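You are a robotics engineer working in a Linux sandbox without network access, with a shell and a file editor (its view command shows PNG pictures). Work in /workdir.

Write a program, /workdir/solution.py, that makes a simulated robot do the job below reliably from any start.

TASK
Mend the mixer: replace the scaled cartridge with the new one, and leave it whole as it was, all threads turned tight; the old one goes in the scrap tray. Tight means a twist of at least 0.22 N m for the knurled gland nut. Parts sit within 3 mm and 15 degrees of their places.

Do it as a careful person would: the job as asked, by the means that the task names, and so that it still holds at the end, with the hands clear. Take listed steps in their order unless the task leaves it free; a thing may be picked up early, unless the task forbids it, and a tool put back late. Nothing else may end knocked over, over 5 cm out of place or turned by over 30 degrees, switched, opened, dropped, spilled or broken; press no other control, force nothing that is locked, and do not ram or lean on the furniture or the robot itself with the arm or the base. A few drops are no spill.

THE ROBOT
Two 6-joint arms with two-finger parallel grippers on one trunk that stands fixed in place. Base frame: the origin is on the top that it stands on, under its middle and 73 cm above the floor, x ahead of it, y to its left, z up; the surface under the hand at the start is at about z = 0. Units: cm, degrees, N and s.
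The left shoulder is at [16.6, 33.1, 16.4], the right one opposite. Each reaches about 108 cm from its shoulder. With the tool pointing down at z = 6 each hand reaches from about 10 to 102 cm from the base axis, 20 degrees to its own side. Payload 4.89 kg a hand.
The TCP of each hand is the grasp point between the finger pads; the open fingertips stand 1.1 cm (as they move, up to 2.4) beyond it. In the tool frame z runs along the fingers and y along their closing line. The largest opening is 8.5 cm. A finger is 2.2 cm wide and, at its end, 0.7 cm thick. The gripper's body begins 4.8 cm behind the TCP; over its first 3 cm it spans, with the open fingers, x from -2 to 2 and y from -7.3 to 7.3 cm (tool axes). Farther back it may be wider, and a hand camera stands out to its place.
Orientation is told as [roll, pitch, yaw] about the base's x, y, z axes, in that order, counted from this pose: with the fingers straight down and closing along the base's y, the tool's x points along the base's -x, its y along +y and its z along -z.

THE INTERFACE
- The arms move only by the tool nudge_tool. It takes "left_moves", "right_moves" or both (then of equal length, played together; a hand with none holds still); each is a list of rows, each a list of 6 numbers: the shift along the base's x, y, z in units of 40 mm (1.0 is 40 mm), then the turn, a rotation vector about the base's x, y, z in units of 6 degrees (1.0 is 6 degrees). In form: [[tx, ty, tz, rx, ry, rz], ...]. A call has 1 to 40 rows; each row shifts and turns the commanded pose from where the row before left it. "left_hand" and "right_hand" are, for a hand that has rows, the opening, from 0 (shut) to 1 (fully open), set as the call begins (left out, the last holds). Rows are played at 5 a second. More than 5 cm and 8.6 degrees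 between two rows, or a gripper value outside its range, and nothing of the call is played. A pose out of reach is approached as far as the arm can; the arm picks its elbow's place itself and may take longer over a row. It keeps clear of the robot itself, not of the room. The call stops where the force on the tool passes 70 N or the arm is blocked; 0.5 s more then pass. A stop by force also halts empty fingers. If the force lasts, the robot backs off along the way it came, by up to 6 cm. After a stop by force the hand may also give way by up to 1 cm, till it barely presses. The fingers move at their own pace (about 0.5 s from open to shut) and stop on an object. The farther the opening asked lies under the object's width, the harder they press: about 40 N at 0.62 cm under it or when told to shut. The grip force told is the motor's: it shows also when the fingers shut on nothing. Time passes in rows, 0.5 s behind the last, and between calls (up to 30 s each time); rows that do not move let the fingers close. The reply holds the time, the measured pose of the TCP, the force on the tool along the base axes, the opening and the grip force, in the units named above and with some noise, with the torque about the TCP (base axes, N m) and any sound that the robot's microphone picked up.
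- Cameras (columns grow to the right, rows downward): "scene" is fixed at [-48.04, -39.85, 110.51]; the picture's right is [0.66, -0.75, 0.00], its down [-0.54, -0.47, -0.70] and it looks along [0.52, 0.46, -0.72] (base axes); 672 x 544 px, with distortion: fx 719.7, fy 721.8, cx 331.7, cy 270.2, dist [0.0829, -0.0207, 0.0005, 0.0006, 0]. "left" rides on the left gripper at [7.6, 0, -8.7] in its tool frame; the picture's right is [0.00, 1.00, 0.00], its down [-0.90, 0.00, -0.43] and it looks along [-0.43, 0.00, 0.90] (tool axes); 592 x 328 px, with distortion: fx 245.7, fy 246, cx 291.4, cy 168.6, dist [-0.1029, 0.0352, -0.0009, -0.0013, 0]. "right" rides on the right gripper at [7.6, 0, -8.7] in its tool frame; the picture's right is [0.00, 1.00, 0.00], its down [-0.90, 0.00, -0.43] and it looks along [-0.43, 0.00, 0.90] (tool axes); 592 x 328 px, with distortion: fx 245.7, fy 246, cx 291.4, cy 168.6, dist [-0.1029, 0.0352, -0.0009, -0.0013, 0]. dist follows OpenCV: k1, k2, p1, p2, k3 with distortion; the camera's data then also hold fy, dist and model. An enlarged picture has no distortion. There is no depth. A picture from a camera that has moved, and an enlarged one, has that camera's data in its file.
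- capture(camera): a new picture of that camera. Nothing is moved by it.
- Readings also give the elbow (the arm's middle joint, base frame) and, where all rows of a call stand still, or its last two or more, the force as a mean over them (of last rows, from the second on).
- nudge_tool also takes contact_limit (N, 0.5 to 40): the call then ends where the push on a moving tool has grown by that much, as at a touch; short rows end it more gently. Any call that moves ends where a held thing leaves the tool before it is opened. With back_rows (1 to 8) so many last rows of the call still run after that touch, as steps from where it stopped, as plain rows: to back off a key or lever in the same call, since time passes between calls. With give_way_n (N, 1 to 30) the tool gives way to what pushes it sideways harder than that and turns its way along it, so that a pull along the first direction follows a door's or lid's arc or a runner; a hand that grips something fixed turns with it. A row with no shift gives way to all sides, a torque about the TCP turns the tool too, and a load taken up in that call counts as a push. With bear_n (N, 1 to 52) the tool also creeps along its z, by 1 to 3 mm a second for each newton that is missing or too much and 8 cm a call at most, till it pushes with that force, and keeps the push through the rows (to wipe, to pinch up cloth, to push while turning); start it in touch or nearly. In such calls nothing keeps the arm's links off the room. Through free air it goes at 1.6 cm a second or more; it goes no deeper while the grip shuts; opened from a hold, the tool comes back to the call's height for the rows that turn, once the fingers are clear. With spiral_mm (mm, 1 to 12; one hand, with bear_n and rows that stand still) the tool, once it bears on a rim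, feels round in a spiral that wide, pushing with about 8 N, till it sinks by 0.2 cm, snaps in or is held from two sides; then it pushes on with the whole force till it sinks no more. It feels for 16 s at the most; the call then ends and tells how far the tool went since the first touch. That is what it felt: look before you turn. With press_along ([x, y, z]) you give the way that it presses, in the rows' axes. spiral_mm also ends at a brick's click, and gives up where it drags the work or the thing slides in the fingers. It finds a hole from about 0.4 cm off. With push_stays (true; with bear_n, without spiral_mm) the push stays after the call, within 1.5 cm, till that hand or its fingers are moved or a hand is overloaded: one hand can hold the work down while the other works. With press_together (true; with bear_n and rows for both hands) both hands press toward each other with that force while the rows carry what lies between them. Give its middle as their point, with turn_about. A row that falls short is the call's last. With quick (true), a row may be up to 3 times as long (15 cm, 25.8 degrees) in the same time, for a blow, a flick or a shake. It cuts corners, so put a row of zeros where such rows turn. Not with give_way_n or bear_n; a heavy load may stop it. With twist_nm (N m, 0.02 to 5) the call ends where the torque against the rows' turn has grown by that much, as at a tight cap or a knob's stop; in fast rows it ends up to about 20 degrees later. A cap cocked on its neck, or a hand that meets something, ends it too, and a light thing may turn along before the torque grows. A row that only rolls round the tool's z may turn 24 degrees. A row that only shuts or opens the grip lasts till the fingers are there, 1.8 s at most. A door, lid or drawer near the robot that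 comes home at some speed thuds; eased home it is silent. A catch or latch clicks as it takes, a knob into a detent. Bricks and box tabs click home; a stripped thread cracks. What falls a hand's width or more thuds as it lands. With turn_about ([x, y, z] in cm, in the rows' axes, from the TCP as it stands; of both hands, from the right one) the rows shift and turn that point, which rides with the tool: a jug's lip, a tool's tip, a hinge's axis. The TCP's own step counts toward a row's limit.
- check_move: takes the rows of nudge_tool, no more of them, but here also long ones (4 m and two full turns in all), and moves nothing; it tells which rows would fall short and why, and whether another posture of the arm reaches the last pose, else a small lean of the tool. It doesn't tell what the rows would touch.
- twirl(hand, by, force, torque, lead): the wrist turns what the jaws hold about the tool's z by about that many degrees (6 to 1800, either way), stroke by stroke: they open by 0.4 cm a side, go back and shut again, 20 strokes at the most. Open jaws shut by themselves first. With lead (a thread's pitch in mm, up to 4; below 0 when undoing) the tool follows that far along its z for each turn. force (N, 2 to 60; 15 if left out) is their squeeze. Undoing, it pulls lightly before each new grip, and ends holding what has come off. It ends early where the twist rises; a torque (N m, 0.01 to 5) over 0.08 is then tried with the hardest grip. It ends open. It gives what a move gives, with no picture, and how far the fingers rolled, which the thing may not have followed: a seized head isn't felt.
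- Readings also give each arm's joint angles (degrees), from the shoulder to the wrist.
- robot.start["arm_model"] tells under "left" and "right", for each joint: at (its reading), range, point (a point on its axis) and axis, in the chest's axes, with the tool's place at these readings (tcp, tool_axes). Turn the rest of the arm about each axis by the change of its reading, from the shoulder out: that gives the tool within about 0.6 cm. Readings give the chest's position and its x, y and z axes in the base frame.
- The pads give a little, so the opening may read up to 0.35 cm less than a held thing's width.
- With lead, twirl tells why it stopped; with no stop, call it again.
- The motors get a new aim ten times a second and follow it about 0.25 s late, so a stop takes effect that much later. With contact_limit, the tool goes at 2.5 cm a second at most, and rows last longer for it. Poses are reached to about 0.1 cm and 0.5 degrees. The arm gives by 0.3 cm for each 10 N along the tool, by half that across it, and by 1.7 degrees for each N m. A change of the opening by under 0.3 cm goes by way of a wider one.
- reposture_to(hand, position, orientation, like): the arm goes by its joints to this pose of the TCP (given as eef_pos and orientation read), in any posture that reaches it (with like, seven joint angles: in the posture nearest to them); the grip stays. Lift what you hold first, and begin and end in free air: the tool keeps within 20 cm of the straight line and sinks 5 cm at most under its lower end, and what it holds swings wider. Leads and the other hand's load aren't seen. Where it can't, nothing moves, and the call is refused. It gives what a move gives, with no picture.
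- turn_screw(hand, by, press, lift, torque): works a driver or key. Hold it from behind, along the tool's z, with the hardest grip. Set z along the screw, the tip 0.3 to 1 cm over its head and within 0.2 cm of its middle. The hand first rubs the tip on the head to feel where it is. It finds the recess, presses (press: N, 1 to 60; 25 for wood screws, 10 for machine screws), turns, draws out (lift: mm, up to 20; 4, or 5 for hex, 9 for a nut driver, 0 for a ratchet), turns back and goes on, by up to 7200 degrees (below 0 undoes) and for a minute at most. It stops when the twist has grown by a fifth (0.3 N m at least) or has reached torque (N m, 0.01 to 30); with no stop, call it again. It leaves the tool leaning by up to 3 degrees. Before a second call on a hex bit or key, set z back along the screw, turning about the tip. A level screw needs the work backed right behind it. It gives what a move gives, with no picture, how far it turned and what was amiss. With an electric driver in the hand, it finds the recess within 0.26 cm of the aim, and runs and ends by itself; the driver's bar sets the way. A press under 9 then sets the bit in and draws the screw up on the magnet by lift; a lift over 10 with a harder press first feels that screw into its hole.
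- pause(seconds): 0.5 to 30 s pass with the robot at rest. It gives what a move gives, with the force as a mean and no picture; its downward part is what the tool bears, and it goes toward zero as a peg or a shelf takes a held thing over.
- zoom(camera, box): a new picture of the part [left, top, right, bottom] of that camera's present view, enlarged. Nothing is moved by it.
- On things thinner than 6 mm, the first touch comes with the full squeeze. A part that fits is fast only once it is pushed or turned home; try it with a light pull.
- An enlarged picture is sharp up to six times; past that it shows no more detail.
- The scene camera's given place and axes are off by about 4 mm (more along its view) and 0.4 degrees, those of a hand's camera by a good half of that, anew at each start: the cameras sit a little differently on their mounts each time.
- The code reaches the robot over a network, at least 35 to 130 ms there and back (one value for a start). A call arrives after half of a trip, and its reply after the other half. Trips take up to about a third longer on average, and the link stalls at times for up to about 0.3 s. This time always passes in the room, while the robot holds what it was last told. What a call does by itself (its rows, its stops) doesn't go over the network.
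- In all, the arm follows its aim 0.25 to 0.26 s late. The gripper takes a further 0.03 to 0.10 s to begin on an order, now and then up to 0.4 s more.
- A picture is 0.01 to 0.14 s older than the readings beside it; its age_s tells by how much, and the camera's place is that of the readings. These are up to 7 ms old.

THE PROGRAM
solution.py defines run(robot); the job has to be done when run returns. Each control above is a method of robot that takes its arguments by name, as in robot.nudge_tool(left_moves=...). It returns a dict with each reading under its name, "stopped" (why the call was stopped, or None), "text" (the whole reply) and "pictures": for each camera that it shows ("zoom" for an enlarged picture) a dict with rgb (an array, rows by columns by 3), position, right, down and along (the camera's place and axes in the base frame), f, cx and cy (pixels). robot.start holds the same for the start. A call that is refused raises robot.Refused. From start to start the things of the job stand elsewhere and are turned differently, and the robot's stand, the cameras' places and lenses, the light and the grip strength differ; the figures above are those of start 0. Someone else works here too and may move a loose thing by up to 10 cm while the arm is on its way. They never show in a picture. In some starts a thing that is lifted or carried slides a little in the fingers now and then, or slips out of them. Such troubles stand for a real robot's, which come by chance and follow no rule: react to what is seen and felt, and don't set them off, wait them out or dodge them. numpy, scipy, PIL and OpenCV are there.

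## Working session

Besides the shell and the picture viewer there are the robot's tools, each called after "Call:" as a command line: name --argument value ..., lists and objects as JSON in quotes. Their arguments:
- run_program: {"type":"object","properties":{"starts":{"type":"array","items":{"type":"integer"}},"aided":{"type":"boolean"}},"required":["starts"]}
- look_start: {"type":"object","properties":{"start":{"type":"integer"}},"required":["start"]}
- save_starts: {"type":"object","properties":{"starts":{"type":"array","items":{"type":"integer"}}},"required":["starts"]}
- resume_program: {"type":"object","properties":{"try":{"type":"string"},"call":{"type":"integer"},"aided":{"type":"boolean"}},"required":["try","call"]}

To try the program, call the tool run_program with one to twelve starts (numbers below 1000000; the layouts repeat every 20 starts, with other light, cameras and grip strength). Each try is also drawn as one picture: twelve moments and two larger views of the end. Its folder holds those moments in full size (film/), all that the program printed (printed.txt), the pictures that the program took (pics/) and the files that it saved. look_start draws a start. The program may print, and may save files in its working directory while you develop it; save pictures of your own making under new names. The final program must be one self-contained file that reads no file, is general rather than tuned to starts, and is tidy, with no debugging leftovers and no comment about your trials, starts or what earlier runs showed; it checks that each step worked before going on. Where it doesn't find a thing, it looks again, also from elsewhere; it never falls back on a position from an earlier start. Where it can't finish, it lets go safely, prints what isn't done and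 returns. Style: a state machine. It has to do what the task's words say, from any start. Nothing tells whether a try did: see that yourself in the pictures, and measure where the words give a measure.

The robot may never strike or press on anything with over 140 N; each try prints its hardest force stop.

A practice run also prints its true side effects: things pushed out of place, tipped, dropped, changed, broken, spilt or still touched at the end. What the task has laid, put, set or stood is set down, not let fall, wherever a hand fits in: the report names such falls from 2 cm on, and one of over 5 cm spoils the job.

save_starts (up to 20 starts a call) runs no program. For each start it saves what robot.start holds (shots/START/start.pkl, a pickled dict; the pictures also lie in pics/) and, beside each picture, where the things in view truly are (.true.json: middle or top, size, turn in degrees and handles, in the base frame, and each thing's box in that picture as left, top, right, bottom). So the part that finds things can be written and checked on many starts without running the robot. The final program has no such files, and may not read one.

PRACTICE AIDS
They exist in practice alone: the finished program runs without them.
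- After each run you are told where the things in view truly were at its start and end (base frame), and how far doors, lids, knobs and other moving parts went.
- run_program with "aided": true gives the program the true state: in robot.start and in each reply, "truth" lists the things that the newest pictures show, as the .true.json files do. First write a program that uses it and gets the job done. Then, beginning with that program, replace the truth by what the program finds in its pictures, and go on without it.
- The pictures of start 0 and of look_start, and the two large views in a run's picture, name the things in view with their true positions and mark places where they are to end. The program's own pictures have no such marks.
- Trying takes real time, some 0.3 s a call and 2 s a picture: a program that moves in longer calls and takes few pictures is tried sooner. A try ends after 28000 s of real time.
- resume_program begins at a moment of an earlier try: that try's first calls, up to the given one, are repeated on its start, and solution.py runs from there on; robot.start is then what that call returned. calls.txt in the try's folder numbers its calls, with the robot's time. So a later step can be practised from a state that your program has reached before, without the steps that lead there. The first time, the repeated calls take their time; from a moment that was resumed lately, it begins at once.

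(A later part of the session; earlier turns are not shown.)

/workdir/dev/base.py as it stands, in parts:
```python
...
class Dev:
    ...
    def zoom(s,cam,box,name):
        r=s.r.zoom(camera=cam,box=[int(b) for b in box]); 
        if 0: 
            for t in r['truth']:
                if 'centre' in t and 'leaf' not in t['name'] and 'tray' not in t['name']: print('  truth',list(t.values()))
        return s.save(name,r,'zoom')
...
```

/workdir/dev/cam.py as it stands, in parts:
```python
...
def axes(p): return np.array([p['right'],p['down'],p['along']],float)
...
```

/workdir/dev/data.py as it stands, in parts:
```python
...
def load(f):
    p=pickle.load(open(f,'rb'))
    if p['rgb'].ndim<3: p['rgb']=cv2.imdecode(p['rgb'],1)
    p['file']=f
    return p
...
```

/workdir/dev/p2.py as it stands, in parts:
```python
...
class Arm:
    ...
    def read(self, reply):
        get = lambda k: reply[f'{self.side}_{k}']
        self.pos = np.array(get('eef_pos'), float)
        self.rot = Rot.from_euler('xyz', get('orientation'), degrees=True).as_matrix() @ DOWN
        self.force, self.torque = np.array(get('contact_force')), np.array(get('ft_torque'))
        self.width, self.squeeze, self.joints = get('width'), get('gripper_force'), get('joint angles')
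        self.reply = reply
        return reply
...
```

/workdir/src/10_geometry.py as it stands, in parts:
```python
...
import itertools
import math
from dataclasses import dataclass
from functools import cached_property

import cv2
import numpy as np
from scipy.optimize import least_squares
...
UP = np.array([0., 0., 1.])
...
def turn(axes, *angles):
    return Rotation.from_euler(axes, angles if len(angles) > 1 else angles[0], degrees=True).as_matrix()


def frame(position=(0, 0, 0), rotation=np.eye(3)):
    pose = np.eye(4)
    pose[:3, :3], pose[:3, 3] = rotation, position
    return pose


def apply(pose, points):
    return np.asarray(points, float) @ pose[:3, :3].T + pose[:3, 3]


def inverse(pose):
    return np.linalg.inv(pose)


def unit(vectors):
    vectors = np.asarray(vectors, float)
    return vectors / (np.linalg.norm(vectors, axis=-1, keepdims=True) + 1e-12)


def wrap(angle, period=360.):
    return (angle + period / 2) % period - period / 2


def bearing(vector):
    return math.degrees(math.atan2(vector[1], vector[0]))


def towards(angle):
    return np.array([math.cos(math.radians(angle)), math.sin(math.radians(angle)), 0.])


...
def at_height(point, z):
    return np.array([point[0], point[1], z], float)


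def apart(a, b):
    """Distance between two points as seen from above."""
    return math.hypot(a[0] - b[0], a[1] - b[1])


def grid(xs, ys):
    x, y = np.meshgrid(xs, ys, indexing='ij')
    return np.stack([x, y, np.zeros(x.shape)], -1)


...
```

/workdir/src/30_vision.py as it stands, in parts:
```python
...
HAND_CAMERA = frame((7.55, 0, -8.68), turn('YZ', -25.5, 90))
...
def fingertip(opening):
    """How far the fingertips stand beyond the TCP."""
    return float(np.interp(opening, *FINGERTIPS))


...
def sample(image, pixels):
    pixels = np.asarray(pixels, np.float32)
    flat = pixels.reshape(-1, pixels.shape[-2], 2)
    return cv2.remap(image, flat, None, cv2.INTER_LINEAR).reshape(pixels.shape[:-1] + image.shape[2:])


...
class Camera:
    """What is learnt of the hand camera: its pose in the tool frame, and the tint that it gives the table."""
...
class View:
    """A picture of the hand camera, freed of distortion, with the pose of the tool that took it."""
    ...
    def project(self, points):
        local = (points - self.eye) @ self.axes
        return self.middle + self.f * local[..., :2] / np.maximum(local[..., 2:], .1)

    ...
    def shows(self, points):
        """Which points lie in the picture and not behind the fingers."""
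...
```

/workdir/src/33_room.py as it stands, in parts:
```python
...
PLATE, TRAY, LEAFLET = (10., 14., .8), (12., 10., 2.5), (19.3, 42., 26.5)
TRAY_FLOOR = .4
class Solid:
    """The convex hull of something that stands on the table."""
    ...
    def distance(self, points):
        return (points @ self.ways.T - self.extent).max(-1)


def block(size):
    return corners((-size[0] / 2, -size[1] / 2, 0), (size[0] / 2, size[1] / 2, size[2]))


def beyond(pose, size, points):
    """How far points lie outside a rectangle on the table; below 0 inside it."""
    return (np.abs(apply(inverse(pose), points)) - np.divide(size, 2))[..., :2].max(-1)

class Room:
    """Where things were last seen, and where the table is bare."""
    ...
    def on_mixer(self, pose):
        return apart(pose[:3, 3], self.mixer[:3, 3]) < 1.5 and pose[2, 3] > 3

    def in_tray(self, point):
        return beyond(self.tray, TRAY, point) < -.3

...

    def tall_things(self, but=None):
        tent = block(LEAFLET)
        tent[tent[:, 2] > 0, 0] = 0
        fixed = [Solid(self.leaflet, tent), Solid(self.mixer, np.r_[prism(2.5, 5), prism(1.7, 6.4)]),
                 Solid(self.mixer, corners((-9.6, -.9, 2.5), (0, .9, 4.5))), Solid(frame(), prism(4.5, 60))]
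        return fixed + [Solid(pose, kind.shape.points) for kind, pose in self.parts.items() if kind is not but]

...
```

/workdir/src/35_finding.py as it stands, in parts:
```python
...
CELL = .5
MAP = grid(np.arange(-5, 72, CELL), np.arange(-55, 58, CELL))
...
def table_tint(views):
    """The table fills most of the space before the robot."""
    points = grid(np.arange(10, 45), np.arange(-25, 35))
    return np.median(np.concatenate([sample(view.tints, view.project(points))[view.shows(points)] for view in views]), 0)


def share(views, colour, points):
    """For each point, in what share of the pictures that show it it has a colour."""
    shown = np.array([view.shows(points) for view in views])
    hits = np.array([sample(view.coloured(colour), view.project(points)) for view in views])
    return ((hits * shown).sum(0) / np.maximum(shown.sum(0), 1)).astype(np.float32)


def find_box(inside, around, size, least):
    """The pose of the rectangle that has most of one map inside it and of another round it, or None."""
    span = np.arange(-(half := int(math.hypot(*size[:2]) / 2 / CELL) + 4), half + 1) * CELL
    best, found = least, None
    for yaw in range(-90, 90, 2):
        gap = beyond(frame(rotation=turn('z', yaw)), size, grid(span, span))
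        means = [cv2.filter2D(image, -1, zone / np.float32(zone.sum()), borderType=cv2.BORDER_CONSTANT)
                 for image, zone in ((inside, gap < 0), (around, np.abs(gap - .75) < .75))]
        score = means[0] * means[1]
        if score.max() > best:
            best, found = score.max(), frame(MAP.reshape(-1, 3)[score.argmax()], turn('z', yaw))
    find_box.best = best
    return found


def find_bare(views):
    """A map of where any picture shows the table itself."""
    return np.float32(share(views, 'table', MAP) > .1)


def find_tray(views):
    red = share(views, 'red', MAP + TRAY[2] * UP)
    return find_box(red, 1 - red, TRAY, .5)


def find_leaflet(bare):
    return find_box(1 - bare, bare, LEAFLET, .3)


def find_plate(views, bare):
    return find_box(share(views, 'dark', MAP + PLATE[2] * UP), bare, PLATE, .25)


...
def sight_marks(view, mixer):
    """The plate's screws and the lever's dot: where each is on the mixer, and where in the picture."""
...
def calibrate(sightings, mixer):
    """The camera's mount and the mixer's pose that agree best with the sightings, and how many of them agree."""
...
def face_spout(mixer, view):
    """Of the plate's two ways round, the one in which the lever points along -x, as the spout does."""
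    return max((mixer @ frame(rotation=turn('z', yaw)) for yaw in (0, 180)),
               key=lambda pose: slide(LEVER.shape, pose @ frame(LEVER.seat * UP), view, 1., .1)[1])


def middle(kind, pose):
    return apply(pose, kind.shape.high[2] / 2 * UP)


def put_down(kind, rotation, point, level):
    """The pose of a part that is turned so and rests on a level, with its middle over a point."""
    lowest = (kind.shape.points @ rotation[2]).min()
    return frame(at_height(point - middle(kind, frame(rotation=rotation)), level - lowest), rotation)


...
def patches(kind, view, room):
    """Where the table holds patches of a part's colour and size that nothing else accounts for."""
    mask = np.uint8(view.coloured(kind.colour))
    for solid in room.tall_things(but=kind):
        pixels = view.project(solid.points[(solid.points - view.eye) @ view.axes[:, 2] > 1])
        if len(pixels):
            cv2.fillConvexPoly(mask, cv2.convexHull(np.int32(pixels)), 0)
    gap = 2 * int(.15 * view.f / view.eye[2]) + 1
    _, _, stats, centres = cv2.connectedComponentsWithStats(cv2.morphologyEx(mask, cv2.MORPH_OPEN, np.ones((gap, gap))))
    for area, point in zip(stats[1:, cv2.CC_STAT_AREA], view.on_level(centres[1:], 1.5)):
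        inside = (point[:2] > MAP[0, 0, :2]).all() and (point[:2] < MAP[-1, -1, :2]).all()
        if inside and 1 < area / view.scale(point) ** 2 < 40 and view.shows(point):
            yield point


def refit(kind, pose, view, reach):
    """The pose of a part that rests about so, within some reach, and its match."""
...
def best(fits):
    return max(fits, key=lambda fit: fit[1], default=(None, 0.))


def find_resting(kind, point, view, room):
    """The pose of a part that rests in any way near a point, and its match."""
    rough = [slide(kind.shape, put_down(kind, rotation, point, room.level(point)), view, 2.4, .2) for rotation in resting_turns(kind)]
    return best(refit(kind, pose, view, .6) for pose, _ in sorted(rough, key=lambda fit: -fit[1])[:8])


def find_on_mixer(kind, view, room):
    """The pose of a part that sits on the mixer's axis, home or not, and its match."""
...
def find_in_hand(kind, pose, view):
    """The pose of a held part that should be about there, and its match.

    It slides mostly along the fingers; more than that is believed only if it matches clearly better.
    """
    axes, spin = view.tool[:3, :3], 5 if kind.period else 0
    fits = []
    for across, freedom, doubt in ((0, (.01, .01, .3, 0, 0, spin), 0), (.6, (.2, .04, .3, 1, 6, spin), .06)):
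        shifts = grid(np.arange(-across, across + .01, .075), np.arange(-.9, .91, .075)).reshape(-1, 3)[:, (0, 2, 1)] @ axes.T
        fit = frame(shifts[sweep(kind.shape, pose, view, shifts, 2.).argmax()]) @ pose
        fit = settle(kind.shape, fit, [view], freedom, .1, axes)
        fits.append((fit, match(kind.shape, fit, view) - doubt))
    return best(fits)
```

```bash
cd /workdir && python3 - <<'E'
s=open('src/10_geometry.py').read()
s=s.replace("import math\nfrom dataclasses import dataclass\n","import math\nimport re\nfrom collections import Counter\nfrom dataclasses import dataclass\nfrom enum import Enum\n")
open('src/10_geometry.py','w').write(s)
s=open('src/35_finding.py').read()
s=s.replace("    find_box.best = best\n","")
s=s.replace("(0, (.01, .01, .3, 0, 0, spin), 0), (.6, (.2, .04, .3, 1, 6, spin), .06))","(0, (.01, .04, .3, 0, 0, spin), 0), (.6, (.2, .04, .3, 1, 6, spin), .08))")
open('src/35_finding.py','w').write(s.rstrip()+'\n\n\n')
s=open('src/30_vision.py').read()
open('src/30_vision.py','w').write(s.rstrip()+'\n\n\n')
E
cat > src/40_arm.py <<'E'
# ---------------------------------------------------------------- the arms

WIDEST = 8.5
FINGERS_DOWN = np.diag([-1., 1., -1.])
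WRIST_LENGTH, WRIST_OFFSET = 24.2, 13.3


class Slipped(Exception):
    """The part has left the fingers."""


class Stuck(Exception):
    """The job can't go on."""


@dataclass(frozen=True)
class Stance:
    """A pose of the tool. The yaw is not wrapped, as the wrist can't turn for ever; the pitch lifts the camera's side."""
    position: np.ndarray
    yaw: float = 0.
    pitch: float = 0.

    @cached_property
    def pose(self):
        return frame(self.position, turn('ZY', self.yaw, self.pitch) @ FINGERS_DOWN)

    @property
    def height(self):
        return self.position[2]

    def at(self, height):
        return Stance(at_height(self.position, height), self.yaw, self.pitch)

    def raised(self, by):
        return self.at(self.height + by)

    def turned_to(self, yaw):
        return Stance(self.position, yaw, self.pitch)

    def line_to(self, goal, step, angle):
        """The stances on the straight way to a goal, at most a step and an angle apart."""
        start, end = (np.r_[stance.position, stance.yaw, stance.pitch] for stance in (self, goal))
        count = math.ceil(max(np.linalg.norm((end - start)[:3]) / step, np.linalg.norm((end - start)[3:]) / angle, 1e-6))
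        return [Stance(values[:3], *values[3:]) for values in np.linspace(start, end, count + 1)[1:]]


def rows_through(poses):
    return [[*((b - a)[:3, 3] / 4).tolist(), *(Rotation.from_matrix((b @ inverse(a))[:3, :3]).as_rotvec(degrees=True) / 6).tolist()]
            for a, b in zip(poses, poses[1:])]


class Arm:
    """One arm: its last readings, and the pose that it was last told to take."""
    STILL = [0.] * 6

    def __init__(self, robot, side):
        self.robot, self.side, self.sign = robot, side, 1 if side == 'right' else -1
        self.base = at_height(robot.start['arm_model'][side]['point'][0], 0)
        self.camera = Camera(HAND_CAMERA)
        self.sounds = []
        self._read(robot.start)
        self._aim_here()

    def _read(self, reply):
        self.position = np.array(reply[f'{self.side}_eef_pos'], float)
        self.pose = frame(self.position, turn('xyz', *reply[f'{self.side}_orientation']) @ FINGERS_DOWN)
        self.opening, self.squeeze = reply[f'{self.side}_width'], reply[f'{self.side}_gripper_force']
        self.force, self.joints = np.array(reply[f'{self.side}_contact_force']), reply[f'{self.side}_joint angles']
        self.sounds += re.findall(r'\b(?:snap|pop|crack)\b', ' '.join(re.findall(r'heard:.*', reply['text'])))

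    def _aim_here(self):
        about = self.sign * (self.joints[0] - self.joints[6])
        yaw = about + wrap(bearing(self.pose[:3, 1]) - 90 - about)
        self.stance, self.aim = Stance(self.position, yaw, math.degrees(math.asin(self.pose[2, 0]))), self.pose

    def _call(self, control, **arguments):
        """Runs a control of the robot, and tells why it stopped early, if it did."""
        reply = control(**arguments)
        self._read(reply)
        stop = reply['stopped']
        if stop:
            self._aim_here()
            if 'left the tool' in stop:
                raise Slipped
            if not {'contact_limit', 'twist_nm', 'bear_n', 'torque'} & set(arguments):
                raise Stuck(f'the arm was stopped: {stop}')
        return stop

    def _nudge(self, rows, opening=None, **options):
        if opening is not None:
            options[f'{self.side}_hand'] = min(opening / WIDEST, 1.)
        return self._call(self.robot.nudge_tool, **{f'{self.side}_moves': rows}, **options)

    def heading(self, stance):
        """The way that the arm points; it is also the yaw at which the wrist's turn is in the middle of its range."""
        span = apply(stance.pose, -WRIST_LENGTH * UP) - self.base
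        return bearing(span) - self.sign * math.degrees(math.asin(min(1, WRIST_OFFSET / math.hypot(*span[:2]))))

    def unwound(self, stance):
        heading = self.heading(stance)
        return stance.turned_to(heading + wrap(stance.yaw - heading))

    def balls(self, stance, opening):
        """The fingers, gripper, camera and wrist as balls: their middles and radii."""
        tip, half = fingertip(opening), opening / 2
        fingers = [(x, half + .35, tip - .4, .4) for x in (-.7, 0, .7)] + [(x, half + .4, tip - 1.3, .6) for x in (-.5, .5)]
        fingers += [(0, half + .8, tip - 3, 1.2), (0, half + 1.4, -3, 1.6), (0, max(half + 1, 3), -6.3, 2.2)]
        body = [(0, 0, -7, 2.5), (0, 0, -12, 4.3), (0, 0, -18, 4.5), (0, 0, -WRIST_LENGTH, 5.5), (7.5, 0, -10, 3)]
        local = np.r_[fingers, np.multiply(fingers, (1, -1, 1, 1)), body]
        aside = self.sign * towards(self.heading(stance) - 90)
        bend = apply(stance.pose, -WRIST_LENGTH * UP) + 10 * self.sign * unit(np.cross(stance.pose[:3, 2], aside))
        return np.r_[apply(stance.pose, local[:, :3]), bend + np.outer((0, 6, 12, 16), aside)], np.r_[local[:, 3], [5.5] * 4]

    def reaches(self, *route):
        poses = [self.aim]
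        for start, goal in zip((self.stance, *route), route):
            poses += [stance.pose for stance in start.line_to(goal, 15, 30)]
        return 'every row is in reach' in self.robot.check_move(**{f'{self.side}_moves': rows_through(poses)})['text']

    def move(self, goal, step=4., **options):
        """Moves straight to a stance, by at most a step in each row. Tells why it stopped early, if it did."""
        rows = rows_through([self.aim] + [stance.pose for stance in self.stance.line_to(goal, step, 7)])
        for first in range(0, len(rows), 40):
            if stop := self._nudge(rows[first:first + 40], **options):
                return stop
        miss = self.position - goal.position
        if np.linalg.norm(miss) > 3:
            self._aim_here()
            raise Stuck('a place is out of reach')
        trust = 0 if np.linalg.norm(self.force) > 4 else 1 if np.linalg.norm(miss) > .4 else .4 if step < 1 else 0
        self.stance = Stance(goal.position + trust * miss, goal.yaw, goal.pitch)
        self.aim = self.stance.pose

    def roll(self, by, step=20, **options):
        """Turns the upright tool about its axis, anticlockwise from above."""
        count = math.ceil(abs(by) / step + 1e-6)
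        stop = self._nudge([[0, 0, 0, 0, 0, by / count / 6]] * count, **options)
        if not stop:
            self.stance = self.stance.turned_to(self.stance.yaw + by)
            self.aim = frame(self.aim[:3, 3], turn('z', by) @ self.aim[:3, :3])
        return stop

    def set_opening(self, opening):
        self._nudge([self.STILL], opening)

    def bear(self, force, rows=(STILL,) * 3, **options):
        """Pushes along the tool with a force."""
        self._nudge(list(rows), bear_n=force, **options)
        self._aim_here()

    def twirl(self, **options):
        stop = self._call(self.robot.twirl, hand=self.side, **options)
        self._aim_here()
        return stop

    def wait(self, seconds):
        self._call(self.robot.pause, seconds=seconds)

    def look(self):
        return View(self.robot.capture(camera=self.side)['pictures'][self.side], self.camera, self.pose, self.opening)

    def look_at(self, point, reach):
        """An enlarged picture of all within some reach of a point."""
        lens = self.robot.start['pictures'][self.side]
        size = np.array(lens['rgb'].shape[1::-1])
        x, y, depth = apply(inverse(self.pose @ self.camera.mount), point)
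        slope = np.clip(np.array([x, y]) / max(depth, 1), -1.5, 1.5)
        square = slope @ slope
        pixel = (lens['cx'], lens['cy']) + lens['f'] * slope * (1 + lens['dist'][0] * square + lens['dist'][1] * square ** 2)
        half = size * np.clip(reach * lens['f'] / max(depth, 1) / size[1], .08, .5)
        pixel = np.clip(pixel, half, size - half)
        picture = self.robot.zoom(camera=self.side, box=[int(v) for v in (*(pixel - half), *(pixel + half))])['pictures']['zoom']
        return View(picture, self.camera, self.pose, self.opening)


E
cat > src/50_job.py <<'E'
# ---------------------------------------------------------------- the job

State = Enum('State', 'STOW SURVEY MEASURE SEARCH APPROACH GRIP UNSCREW LIFT SET_DOWN INSERT SCREW PRESS RELEASE CHECK '
                      'RECOVER RETIRE DONE')
Goal = Enum('Goal', {'TABLE': 'standing on the table', 'TRAY': 'in the scrap tray', 'MIXER': 'fitted to the mixer'})

ERRANDS = [(NEW, Goal.TABLE), *((kind, Goal.TABLE) for kind in (LEVER, DOME, NUT, RING)), (OLD, Goal.TRAY),
           *((kind, Goal.MIXER) for kind in (NEW, RING, NUT, DOME, LEVER))]
TRIES = 10              # how often a state may be entered for one errand
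SEEN = .5               # the match from which a part counts as seen
TRAVEL_HEIGHTS = (16, 21, 26, 32, 40)
LOOKOUTS = [((34, -18, 38), 0), ((30, -18, 38), 180), ((30, 6, 38), 180), ((30, 28, 38), 180), ((30, 22, 38), 0)]
PLATE_LOOKOUTS = [((0, 0, 26), 0), ((0, 0, 17), -60), ((0, -3, 15.5), 60), ((0, 0, 17), 150), ((0, 0, 16), 0)]
YAWS = sorted(range(-165, 181, 15), key=abs)
THREAD, TIGHT = .15, .22    # the gland nut's pitch, and the twist at which it is tight (N m)


@dataclass(frozen=True)
class Grasp:
    """A way to take a part: the tool's stance, the part's width there, and how the part is to rest afterwards."""
    stance: Stance
    width: float
    resting: np.ndarray

    @property
    def opening(self):
        return min(self.width + 2, WIDEST)


def upright(pose):
    return pose[2, 2] > .9


def lookouts(attempt):
    """Stances from which the whole table is seen; other ones at each attempt."""
    shift = 0 if attempt == 1 else 6 * towards(100 * attempt) + 6 * UP
    return [Stance(np.add(position, shift), yaw + 20 * (attempt - 1)) for position, yaw in LOOKOUTS]


class Job:
    """The state machine. Each state is the method of that name, which gives the next state."""

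    def __init__(self, robot):
        self.robot, self.arm = robot, Arm(robot, 'right')
        self.errands, self.visits = list(ERRANDS), Counter()
        self.views, self.room = [], None
        self.grasp = None
        self.held = None        # the pose of the held part in the tool frame
        self.fast = False       # whether the part just fitted was felt to go home

    def run(self):
        state = State.STOW
        try:
            while state is not State.DONE:
                self.visits[state] += 1
                if self.visits[state] > TRIES:
                    raise Stuck(f'step {state.name} failed {TRIES} times')
                try:
                    state = getattr(self, state.name.lower())()
                except Slipped:
                    state = State.RECOVER
            print('Done: the mixer is whole with its new cartridge, and the scaled one is in the tray.')
        except (Stuck, self.robot.Refused) as reason:
            self.give_up(reason)

    @property
    def kind(self):
        return self.errands[0][0]

    @property
    def goal(self):
        return self.errands[0][1]

    @property
    def pose(self):
        """Where the errand's part is."""
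        return self.room.parts.get(self.kind) if self.held is None else self.arm.pose @ self.held

    @property
    def over_seat(self):
        return self.pose[2, 3] - self.kind.seat

    # ------------------------------------------------------------ states

    def stow(self):
        """The left arm is not needed: it swings up and aside, so that the right one reaches everything."""
        left = Arm(self.robot, 'left')
        for arm in (left, self.arm):
            arm.move(arm.stance.at(42), opening=WIDEST)
        for heading in np.linspace(left.heading(left.stance), 160, 5):
            left.move(Stance(left.base + 17 * towards(heading) + WRIST_OFFSET * towards(heading - 90) + 70 * UP, 90))
        return State.SURVEY

    def survey(self):
        self.arm.move(self.arm.stance.at(max(self.arm.stance.height, 38)))
        for stance in map(self.arm.unwound, lookouts(self.visits[State.SURVEY])):
            if self.arm.reaches(stance):
                self.arm.move(stance)
                self.views.append(self.arm.look())
        if not self.views:
            return State.SURVEY
        self.arm.camera.table = table_tint(self.views)
        bare = find_bare(self.views)
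        things = find_plate(self.views, bare), find_tray(self.views), find_leaflet(bare)
        if any(thing is None for thing in things):
            return State.SURVEY
        self.room = Room(bare, *things)
        return State.MEASURE

    def measure(self):
        """Looks at the mixer from several sides, which tells both its exact place and the camera's."""
        room, sightings, agreeing = self.room, [], 0
        room.parts = {kind: room.seat(kind) for kind in (DOME, LEVER)}
        for offset, yaw in PLATE_LOOKOUTS:
            if self.go(Stance(room.mixer[:3, 3] + offset, yaw)):
                view = self.arm.look_at(apply(room.mixer, 4 * UP), 8.5)
                if not sightings:
                    room.mixer = face_spout(room.mixer, view)
                sightings += sight_marks(view, room.mixer)
                self.arm.camera.mount, room.mixer, agreeing = calibrate(sightings, room.mixer)
                room.parts = {kind: room.seat(kind) for kind in (OLD, RING, NUT, DOME, LEVER)}
        return State.SEARCH if agreeing >= 12 else State.SURVEY

    def search(self):
        """Looks for the part around where it last was, then all over the table."""
        kind, room, attempt = self.kind, self.room, self.visits[State.SEARCH]
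        near = (room.mixer if self.pose is None else self.pose)[:3, 3]
        nearby = [Stance(at_height(near, 24), self.arm.stance.yaw + yaw) for yaw in (40 * (attempt - 1), 150)]
        for stance in nearby + lookouts(attempt):
            if not self.go(stance, WIDEST):
                continue
            points = sorted(patches(kind, self.arm.look(), room), key=lambda point: apart(point, near))[:4]
            fits = [find_resting(kind, point, self.arm.look_at(point, 5), room) for point in points]
            if self.pose is not None and stance in nearby and apart(near, room.mixer[:3, 3]) < 3:
                fits.append(find_on_mixer(kind, self.arm.look_at(apply(room.mixer, 8 * UP), 5), room))
            pose, score = best(fits)
            if score > SEEN:
                room.parts[kind] = pose
                return self.judge()
        return State.SEARCH

    def approach(self):
        """Brings the open hand just over the part, and makes sure on the way that it is still there."""
        self.grasp = next((grasp for grasp in self.grasps() if self.go(grasp.stance.raised(7), WIDEST, then=grasp.stance)), None)
        if self.grasp is None:
            return State.SEARCH
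        hover = apply(self.pose, self.kind.shape.points)[:, 2].max() + 3.4
        for height in (self.arm.stance.height, hover):
            if height < self.arm.stance.height:
                self.arm.move(self.grasp.stance.at(height), .8, opening=self.grasp.opening)
            before = self.pose
            if not self.see():
                return State.SEARCH
            if apart(before[:3, 3], self.pose[:3, 3]) > .7:
                return State.APPROACH
            stance = self.stance_for(self.pose, inverse(self.grasp.stance.pose) @ before)
            self.grasp = Grasp(stance, self.grasp.width, self.grasp.resting)
        return State.GRIP

    def grip(self):
        arm, grasp = self.arm, self.grasp
        arm.move(grasp.stance.at(arm.stance.height), .3, opening=grasp.opening)
        arm.move(grasp.stance, .3, contact_limit=6)
        if arm.position[2] < grasp.stance.height + .4:
            arm.set_opening(0)
            if self.gripping():
                self.held = inverse(arm.pose) @ self.pose
                return State.UNSCREW if self.kind is NUT and self.room.on_mixer(self.pose) else State.LIFT
            arm.set_opening(grasp.opening)
        arm.move(arm.stance.raised(6), 1.)
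        return State.SEARCH

    def unscrew(self):
        arm = self.arm
        first, last = self.stroke()
        height = self.grasp.stance.height
        for _ in range(8):
            self.regrip(height, first)
            arm.roll(30, 6, twist_nm=1.2)
            arm.roll(last - arm.stance.yaw, twist_nm=1.2)
            if not arm.move(arm.stance.at(height + .7), .1, contact_limit=6):
                return State.LIFT
            height = min(height + THREAD * (last - first) / 360, NUT.seat + NUT.hold + .5)
        raise Stuck("the gland nut doesn't come off")

    def lift(self):
        arm = self.arm
        arm.move(arm.stance.raised(1.5), .3)
        arm.move(arm.stance.at(TRAVEL_HEIGHTS[0]), 1.5)
        ready = self.see_held() and upright(self.pose) and abs(arm.stance.pitch) < 10
        return State.INSERT if ready and self.goal is Goal.MIXER else State.SET_DOWN

    def set_down(self):
        arm, room = self.arm, self.room
        place = self.go_to_tray() if self.goal is Goal.TRAY else self.go_to_bare_place()
        if place is None:
            return State.SET_DOWN
        self.see_held()
        stance = self.stance_for(place, self.held)
        arm.move(stance.raised(2), 1.5)
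        if self.goal is Goal.TRAY and not self.tray_below():
            return State.SET_DOWN
        if not arm.move(stance.raised(.6), .3, contact_limit=5):
            arm.move(stance.raised(-1.5), .12, contact_limit=4)
        self.check_grip()
        if arm.position[2] > stance.height + 1:
            room.bare[np.linalg.norm((MAP - place[:3, 3])[..., :2], axis=-1) < 3] = 0
            return State.SET_DOWN
        return State.RELEASE

    def insert(self):
        arm, kind, seat = self.arm, self.kind, self.room.seat(self.kind)
        entry = (6.9 if kind is NEW else 11.) - kind.seat
        rest = .5 if kind is NUT else 0.
        for yaw in YAWS if not kind.period else range(0, 360, kind.period):
            place = seat @ frame(rotation=turn('z', yaw))
            stance = self.stance_for(place, self.held)
            if self.has_room(stance, [self.room.leaflet_solid()]) and self.go(stance.at(TRAVEL_HEIGHTS[0]), then=stance):
                break
        else:
            return State.SET_DOWN
        for height in (entry + 1, entry):
            if not self.see_held():
                return State.SET_DOWN
            arm.move(self.stance_for(place, self.held).raised(height), .3)
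        arm.move(self.stance_for(place, self.held).raised(-.3), .15, contact_limit=5)
        self.see_held()
        if self.over_seat > rest + 1:
            arm.bear(10, spiral_mm=3)
        if kind.period and self.over_seat > .3:
            arm.bear(8, [[0, 0, 0, 0, 0, angle / 6] for angle in [2] * 5 + [-2] * 10 + [2] * 5])
        if self.over_seat > rest + .3:
            arm.bear(10, spiral_mm=3)
        self.check_grip()
        if self.over_seat > rest + 1:
            return State.LIFT
        return State.SCREW if kind is NUT else State.PRESS

    def screw(self):
        """Runs the nut down in long strokes, tightens it, and tries whether it holds the twist asked for."""
        arm, home = self.arm, NUT.seat + NUT.hold
        last, first = self.stroke()
        height = home + .35
        if not arm.roll(last - arm.stance.yaw, twist_nm=.12):
            for _ in range(8):
                height = max(height - THREAD * (first - last) / 360, home)
                self.regrip(height, first)
                if arm.roll(last - first, twist_nm=.12):
                    break
        for _ in range(4):
            self.regrip(home, (first + last) / 2)
            arm.twirl(by=90, force=20, lead=10 * THREAD, torque=TIGHT + .08)
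            arm.set_opening(0)
            self.fast = bool(arm.roll(-10, 1, twist_nm=TIGHT + .03))
            if self.fast:
                break
        self.held = inverse(arm.pose) @ self.room.seat(NUT)
        return State.RELEASE

    def press(self):
        self.arm.bear(18 if self.kind in (DOME, LEVER) else 8, [Arm.STILL] * 8)
        self.fast = self.over_seat < .3
        return State.RELEASE

    def release(self):
        self.room.parts[self.kind], self.held = self.pose, None
        self.arm.set_opening(self.grasp.opening)
        self.arm.move(self.arm.stance.raised(6), 1.5)
        return State.CHECK

    def check(self):
        return self.judge() if self.see() else State.SEARCH

    def recover(self):
        """The part has fallen: lets it come to rest before looking for it."""
        self.room.parts[self.kind], self.held, self.fast = self.pose, None, False
        self.arm.set_opening(self.grasp.opening)
        self.arm.move(self.arm.stance.at(max(self.arm.stance.height, TRAVEL_HEIGHTS[0])), 1.5)
        self.arm.wait(2)
        return State.SEARCH

    def retire(self):
        self.arm.move(self.arm.stance.at(32), opening=WIDEST)
        return State.DONE

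    def give_up(self, reason):
        """Sets down what is held, takes the hand away, and tells what is left to do."""
        try:
            if self.held is not None:
                if self.over_seat > 1 or not self.room.on_mixer(self.pose):
                    self.go_to_bare_place()
                    self.arm.move(self.arm.stance.at(1), .3, contact_limit=5)
                self.arm.set_opening(self.grasp.opening)
            self.arm.move(self.arm.stance.at(max(self.arm.stance.height, 32)))
        except (Slipped, Stuck, self.robot.Refused) as trouble:
            print(f'Could not take the hand away: {trouble}')
        print(f'Gave up: {reason}.')
        print('Not done: ' + '; '.join(f'{kind.name} {goal.value}' for kind, goal in self.errands) + '.')

    # ------------------------------------------------------------ judging

    def judge(self):
        """Goes on to the next errand if the part is where this one wants it."""
        kind, room, pose = self.kind, self.room, self.pose
        if self.goal is Goal.TABLE:
            done = upright(pose) and not room.on_mixer(pose) and not room.in_tray(pose[:3, 3])
        elif self.goal is Goal.TRAY:
            done = room.in_tray(middle(kind, pose))
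        else:
            snapped = kind is not DOME or self.arm.sounds[-1:] == ['snap']
            askew = kind.period and abs(wrap(bearing(pose[:3, 0]) - bearing(room.mixer[:3, 0]), kind.period)) > 10
            done = self.fast and snapped and room.on_mixer(pose) and abs(self.over_seat) < .35 and not askew
        self.fast = False
        if done:
            self.errands.pop(0)
            self.visits.clear()
        return State.APPROACH if self.errands else State.RETIRE

    def see(self):
        """Looks whether the part is still about where it was, and notes exactly where."""
        kind, room = self.kind, self.room
        view = self.arm.look_at(middle(kind, self.pose), 4.5)
        if room.on_mixer(self.pose):
            pose, score = find_on_mixer(kind, view, room)
            if abs(pose[2, 3] - kind.seat) < .35:
                pose = frame(room.seat(kind)[:3, 3], turn('z', bearing((pose if kind.period else self.pose)[:3, 0])))
        else:
            pose, score = refit(kind, self.pose, view, 1.5)
        if score > SEEN - .05:
            room.parts[kind] = pose
        return score > SEEN - .05

    def gripping(self):
        return abs(self.arm.opening - self.grasp.width) < .5 and self.arm.squeeze > 8

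    def check_grip(self):
        if self.arm.opening < self.grasp.width / 2 or self.arm.squeeze < 8:
            raise Slipped

    def see_held(self):
        """Looks how the part sits in the fingers now."""
        self.check_grip()
        pose, score = find_in_hand(self.kind, self.pose, self.arm.look_at(apply(self.arm.pose, UP), 3.6))
        if score > .3:
            self.held = inverse(self.arm.pose) @ pose
        return score > .3

    def tray_below(self):
        view = self.arm.look()
        floor = apply(self.room.tray, grid(np.arange(-4, 4.1, .5), np.arange(-3, 3.1, .5)) + TRAY_FLOOR * UP)
        return self.all_coloured(view, 'red', floor.reshape(-1, 3))

    def all_coloured(self, view, colour, points):
        """Whether nearly all of the points that the held part doesn't hide have a colour."""
        hidden = Solid(self.pose, self.kind.shape.points).shadow(view, 8)
        points = points[view.shows(points) & (sample(hidden, view.project(points)) == 0)]
        return len(points) > 20 and share([view], colour, points).mean() > .96

    # ------------------------------------------------------------ planning

    def stance_for(self, pose, held):
        """The stance in which a part that is held so has that pose, as nearly as the fingers' level line allows."""
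        tool = pose @ inverse(held)
        stance = Stance(np.zeros(3), bearing(tool[:3, 1]) - 90, math.degrees(math.asin(tool[2, 0])))
        return self.arm.unwound(Stance(pose[:3, 3] - apply(stance.pose, held[:3, 3]), stance.yaw, stance.pitch))

    def clearance(self, stances, solids, opening):
        balls = [self.arm.balls(stance, opening) for stance in stances]
        if self.held is not None:
            points = apply(self.held, self.kind.shape.points[::40])
            balls += [(apply(stance.pose, points), np.zeros(len(points))) for stance in stances]
        middles, radii = (np.concatenate(column) for column in zip(*balls))
        return min((solid.distance(middles) - radii).min() for solid in solids)

    def has_room(self, stance, solids, margin=1.):
        in_range = abs(stance.yaw - self.arm.heading(stance)) < 168
        return in_range and self.clearance([stance], solids, self.grasp.opening) > margin

    def go(self, goal, opening=None, then=None):
        """Goes up, across and down to a stance, if that is free and in reach, and so is a further one."""
        arm, goal = self.arm, self.arm.unwound(goal)
        solids, width = self.room.things(but=self.kind if self.held is not None else None), opening or arm.opening
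        if self.clearance([goal], solids, width) < 0:
            return False
        for height in TRAVEL_HEIGHTS:
            up, over = (stance.at(max(stance.height, height)) for stance in (arm.stance, goal))
            if self.clearance(up.line_to(over, 2, 12), solids, width) > 1.5 and arm.reaches(up, over, goal, then or goal):
                if up.height > arm.stance.height + .3:
                    arm.move(up, 2.5)
                arm.move(over, opening=opening)
                if over.height > goal.height:
                    arm.move(goal, 2.5)
                return True
        return False

    def grasps(self):
        """The ways to take the part that leave the hand room, the best first."""
        kind, pose, room = self.kind, self.pose, self.room
        solids = [room.leaflet_solid()] if room.on_mixer(pose) else room.things(but=kind)
        rated = []
        for rank, grasp in enumerate(upright_grasps(kind, pose, room) if upright(pose) else fallen_grasps(kind, pose, self.goal)):
            stance = self.arm.unwound(grasp.stance)
            room_left = self.clearance([stance], solids, grasp.opening)
            if room_left > -.2 and abs(stance.yaw - self.arm.heading(stance)) < 165:
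                rated.append((min(room_left, 1.5) - .01 * rank, Grasp(stance, grasp.width, grasp.resting)))
        return [grasp for _, grasp in sorted(rated, key=lambda entry: -entry[0])]

    def go_to_bare_place(self):
        """Takes the held part over a free place near the mixer, and gives its pose there; None if that is taken."""
        room, kind = self.room, self.kind
        solids = room.things(but=kind)
        points = MAP[::2, ::2][cv2.distanceTransform(np.uint8(room.bare), cv2.DIST_L2, 5)[::2, ::2] * CELL > 5]
        points = points[np.min([solid.distance(points) for solid in solids], 0) > 6.5]
        for point in sorted(points, key=lambda point: apart(point, room.mixer[:3, 3])):
            for yaw in (0, 90, -90, 180):
                place = put_down(kind, turn('z', yaw) @ self.grasp.resting, point, 0)
                stance = self.stance_for(place, self.held)
                if self.has_room(stance, solids, 3) and self.go(stance.at(TRAVEL_HEIGHTS[0]), then=stance):
                    around = point + grid(*[np.arange(-3.5, 3.6, .5)] * 2).reshape(-1, 3)
                    if self.all_coloured(self.arm.look(), 'table', around):
                        return place
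                    room.bare[np.linalg.norm(MAP - point, axis=-1) < 3] = 0
                    return None
        raise Stuck('there is no free place on the table')

    def go_to_tray(self):
        """Takes the held part over the tray, and gives its pose in it; None if the tray is not where it was."""
        room, kind = self.room, self.kind
        for yaw in YAWS:
            place = put_down(kind, turn('z', yaw) @ self.grasp.resting, room.tray[:3, 3], TRAY_FLOOR)
            stance = self.stance_for(place, self.held)
            if self.has_room(stance, room.things(but=kind), .3) and self.go(stance.at(22), then=stance):
                break
        tray = find_tray([self.arm.look()])
        for stance in lookouts(self.visits[State.SET_DOWN]):
            if tray is None and self.go(stance):
                tray = find_tray([self.arm.look()])
        if tray is not None:
            moved, room.tray = apart(tray[:3, 3], room.tray[:3, 3]), tray
            if moved < 1.5 and apart(self.pose[:3, 3], place[:3, 3]) < 1.5:
                return place

    def stroke(self):
        """The least and the greatest yaw between which the hand can turn freely on the mixer."""
        arm, room = self.arm, self.room
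        low = Stance(at_height(room.mixer[:3, 3], NUT.seat + NUT.hold))
        solids = [room.leaflet_solid()] + [Solid(pose, kind.shape.points) for kind, pose in room.parts.items() if not room.on_mixer(pose)]
        yaws = arm.heading(low) + np.arange(-160, 161, 20)
        runs = itertools.groupby(yaws, lambda yaw: self.has_room(low.turned_to(yaw), solids, 0))
        longest = max((list(run) for free, run in runs if free), key=len, default=[])
        if len(longest) < 5:
            raise Stuck('there is no room to turn the gland nut')
        return longest[0], longest[-1]

    def regrip(self, height, yaw):
        """Takes the nut anew, at a height and a yaw."""
        arm = self.arm
        arm.set_opening(self.grasp.opening)
        arm.roll(yaw - arm.stance.yaw)
        arm.move(Stance(at_height(self.room.mixer[:3, 3], height), yaw), .3)
        arm.set_opening(0)
        self.check_grip()
        self.held = inverse(arm.pose) @ frame(at_height(self.room.mixer[:3, 3], height - NUT.hold), self.room.mixer[:3, :3])


def upright_grasps(kind, pose, room):
    """From straight above; the lever only with its arm between the fingers."""
    yaws = [bearing(pose[:3, 0]) + yaw for yaw in (0, 15, -15, 180)] if kind is LEVER else YAWS
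    return [Grasp(Stance(pose[:3, 3] + kind.hold * UP, yaw), kind.width, turn('z', bearing(pose[:3, 0]) - yaw)) for yaw in yaws]


def fallen_grasps(kind, pose, goal):
    return []


def run(robot):
    Job(robot).run()
E
python3 - <<'E'
s=open('/workdir/src/33_room.py').read()
s=s.replace('''        return (points @ self.ways.T - self.extent).max(-1)
''','''        return (points @ self.ways.T - self.extent).max(-1)

    def shadow(self, view, border=0):
        """A mask of what it hides in a picture."""
        mask = np.zeros(view.size[::-1], np.uint8)
        pixels = view.project(self.points[(self.points - view.eye) @ view.axes[:, 2] > 1])
        if len(pixels):
            cv2.fillConvexPoly(mask, cv2.convexHull(np.int32(pixels)), 1)
        return cv2.dilate(mask, np.ones((2 * border + 1,) * 2))
''')
s=s.replace('''    def tall_things(self, but=None):
        tent = block(LEAFLET)
        tent[tent[:, 2] > 0, 0] = 0
        fixed = [Solid(self.leaflet, tent), Solid(''','''    def leaflet_solid(self):
        tent = block(LEAFLET)
        tent[tent[:, 2] > 0, 0] = 0
        return Solid(self.leaflet, tent)

    def tall_things(self, but=None):
        fixed = [self.leaflet_solid(), Solid(''')
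open('/workdir/src/33_room.py','w').write(s)
s=open('/workdir/src/35_finding.py').read()
s=s.replace('''        pixels = view.project(solid.points[(solid.points - view.eye) @ view.axes[:, 2] > 1])
        if len(pixels):
            cv2.fillConvexPoly(mask, cv2.convexHull(np.int32(pixels)), 0)
''','''        mask[solid.shadow(view, 1) > 0] = 0
''')
open('/workdir/src/35_finding.py','w').write(s)
E
python3 - <<'E'
import pickle
s=pickle.load(open('/workdir/shots/0/start.pkl','rb'))
print(s.keys()); print({k:(v if k!='rgb' else v.shape) for k,v in s['pictures']['right'].items()}); print(s['arm_model']['right']['point'], s['arm_model']['right']['range']); print(s['text'][:300]); print(s.get('stopped'))
E
```

```text
dict_keys(['stopped', 'text', 't', 'left_eef_pos', 'left_orientation', 'left_contact_force', 'left_ft_torque', 'left_width', 'left_gripper_force', 'left_joint angles', 'left_elbow', 'right_eef_pos', 'right_orientation', 'right_contact_force', 'right_ft_torque', 'right_width', 'right_gripper_force', 'right_joint angles', 'right_elbow', 'chest position', 'chest axes', 'pictures', 'arm_model'])
{'position': array([31.05,  3.17, 41.7 ]), 'right': array([1.0e-04, 1.0e+00, 2.2e-03]), 'down': array([ 0.9022, -0.001 ,  0.4314]), 'along': array([ 0.4314,  0.0019, -0.9022]), 'f': 245.7, 'cx': 291.4, 'cy': 168.6, 'fy': 246.0, 'dist': array([-0.1029,  0.0352, -0.0009, -0.0013,  0.    ]), 'model': 'radial', 'age_s': 0.036, 'rgb': (328, 592, 3)}
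[[6.0, -42.0, 0.0], [-2.91, -31.46, 0.0], [-2.91, -31.46, 0.0], [9.36, -38.25, 42.21], [39.27, -12.95, 40.83], [31.07, -3.25, 40.83], [38.71, 3.21, 30.84]] [[-170.0, 170.0], [-95.0, 112.0], [0.0, 0.0], [2.0, 164.0], [-66.0, 273.0], [-170.0, 170.0], [-175.0, 175.0]]
t: 0.0
left_eef_pos: [43.09, 65.2, 36.37]
left_orientation: [0.0, 0.0, 0.0]
left_contact_force: [-0.2, -0.5, -1.1]
left_ft_torque: [0.01, -0.02, 0.0]
left_width: 8.53
left_gripper_force: 0.1
left_joint angles: [-49.9, -10.1, 0.0, 96.7, 86.6, 90.0, -49.9]
left_elbow: [1.63, 35.94, 58.34]
right_eef_po
None
```

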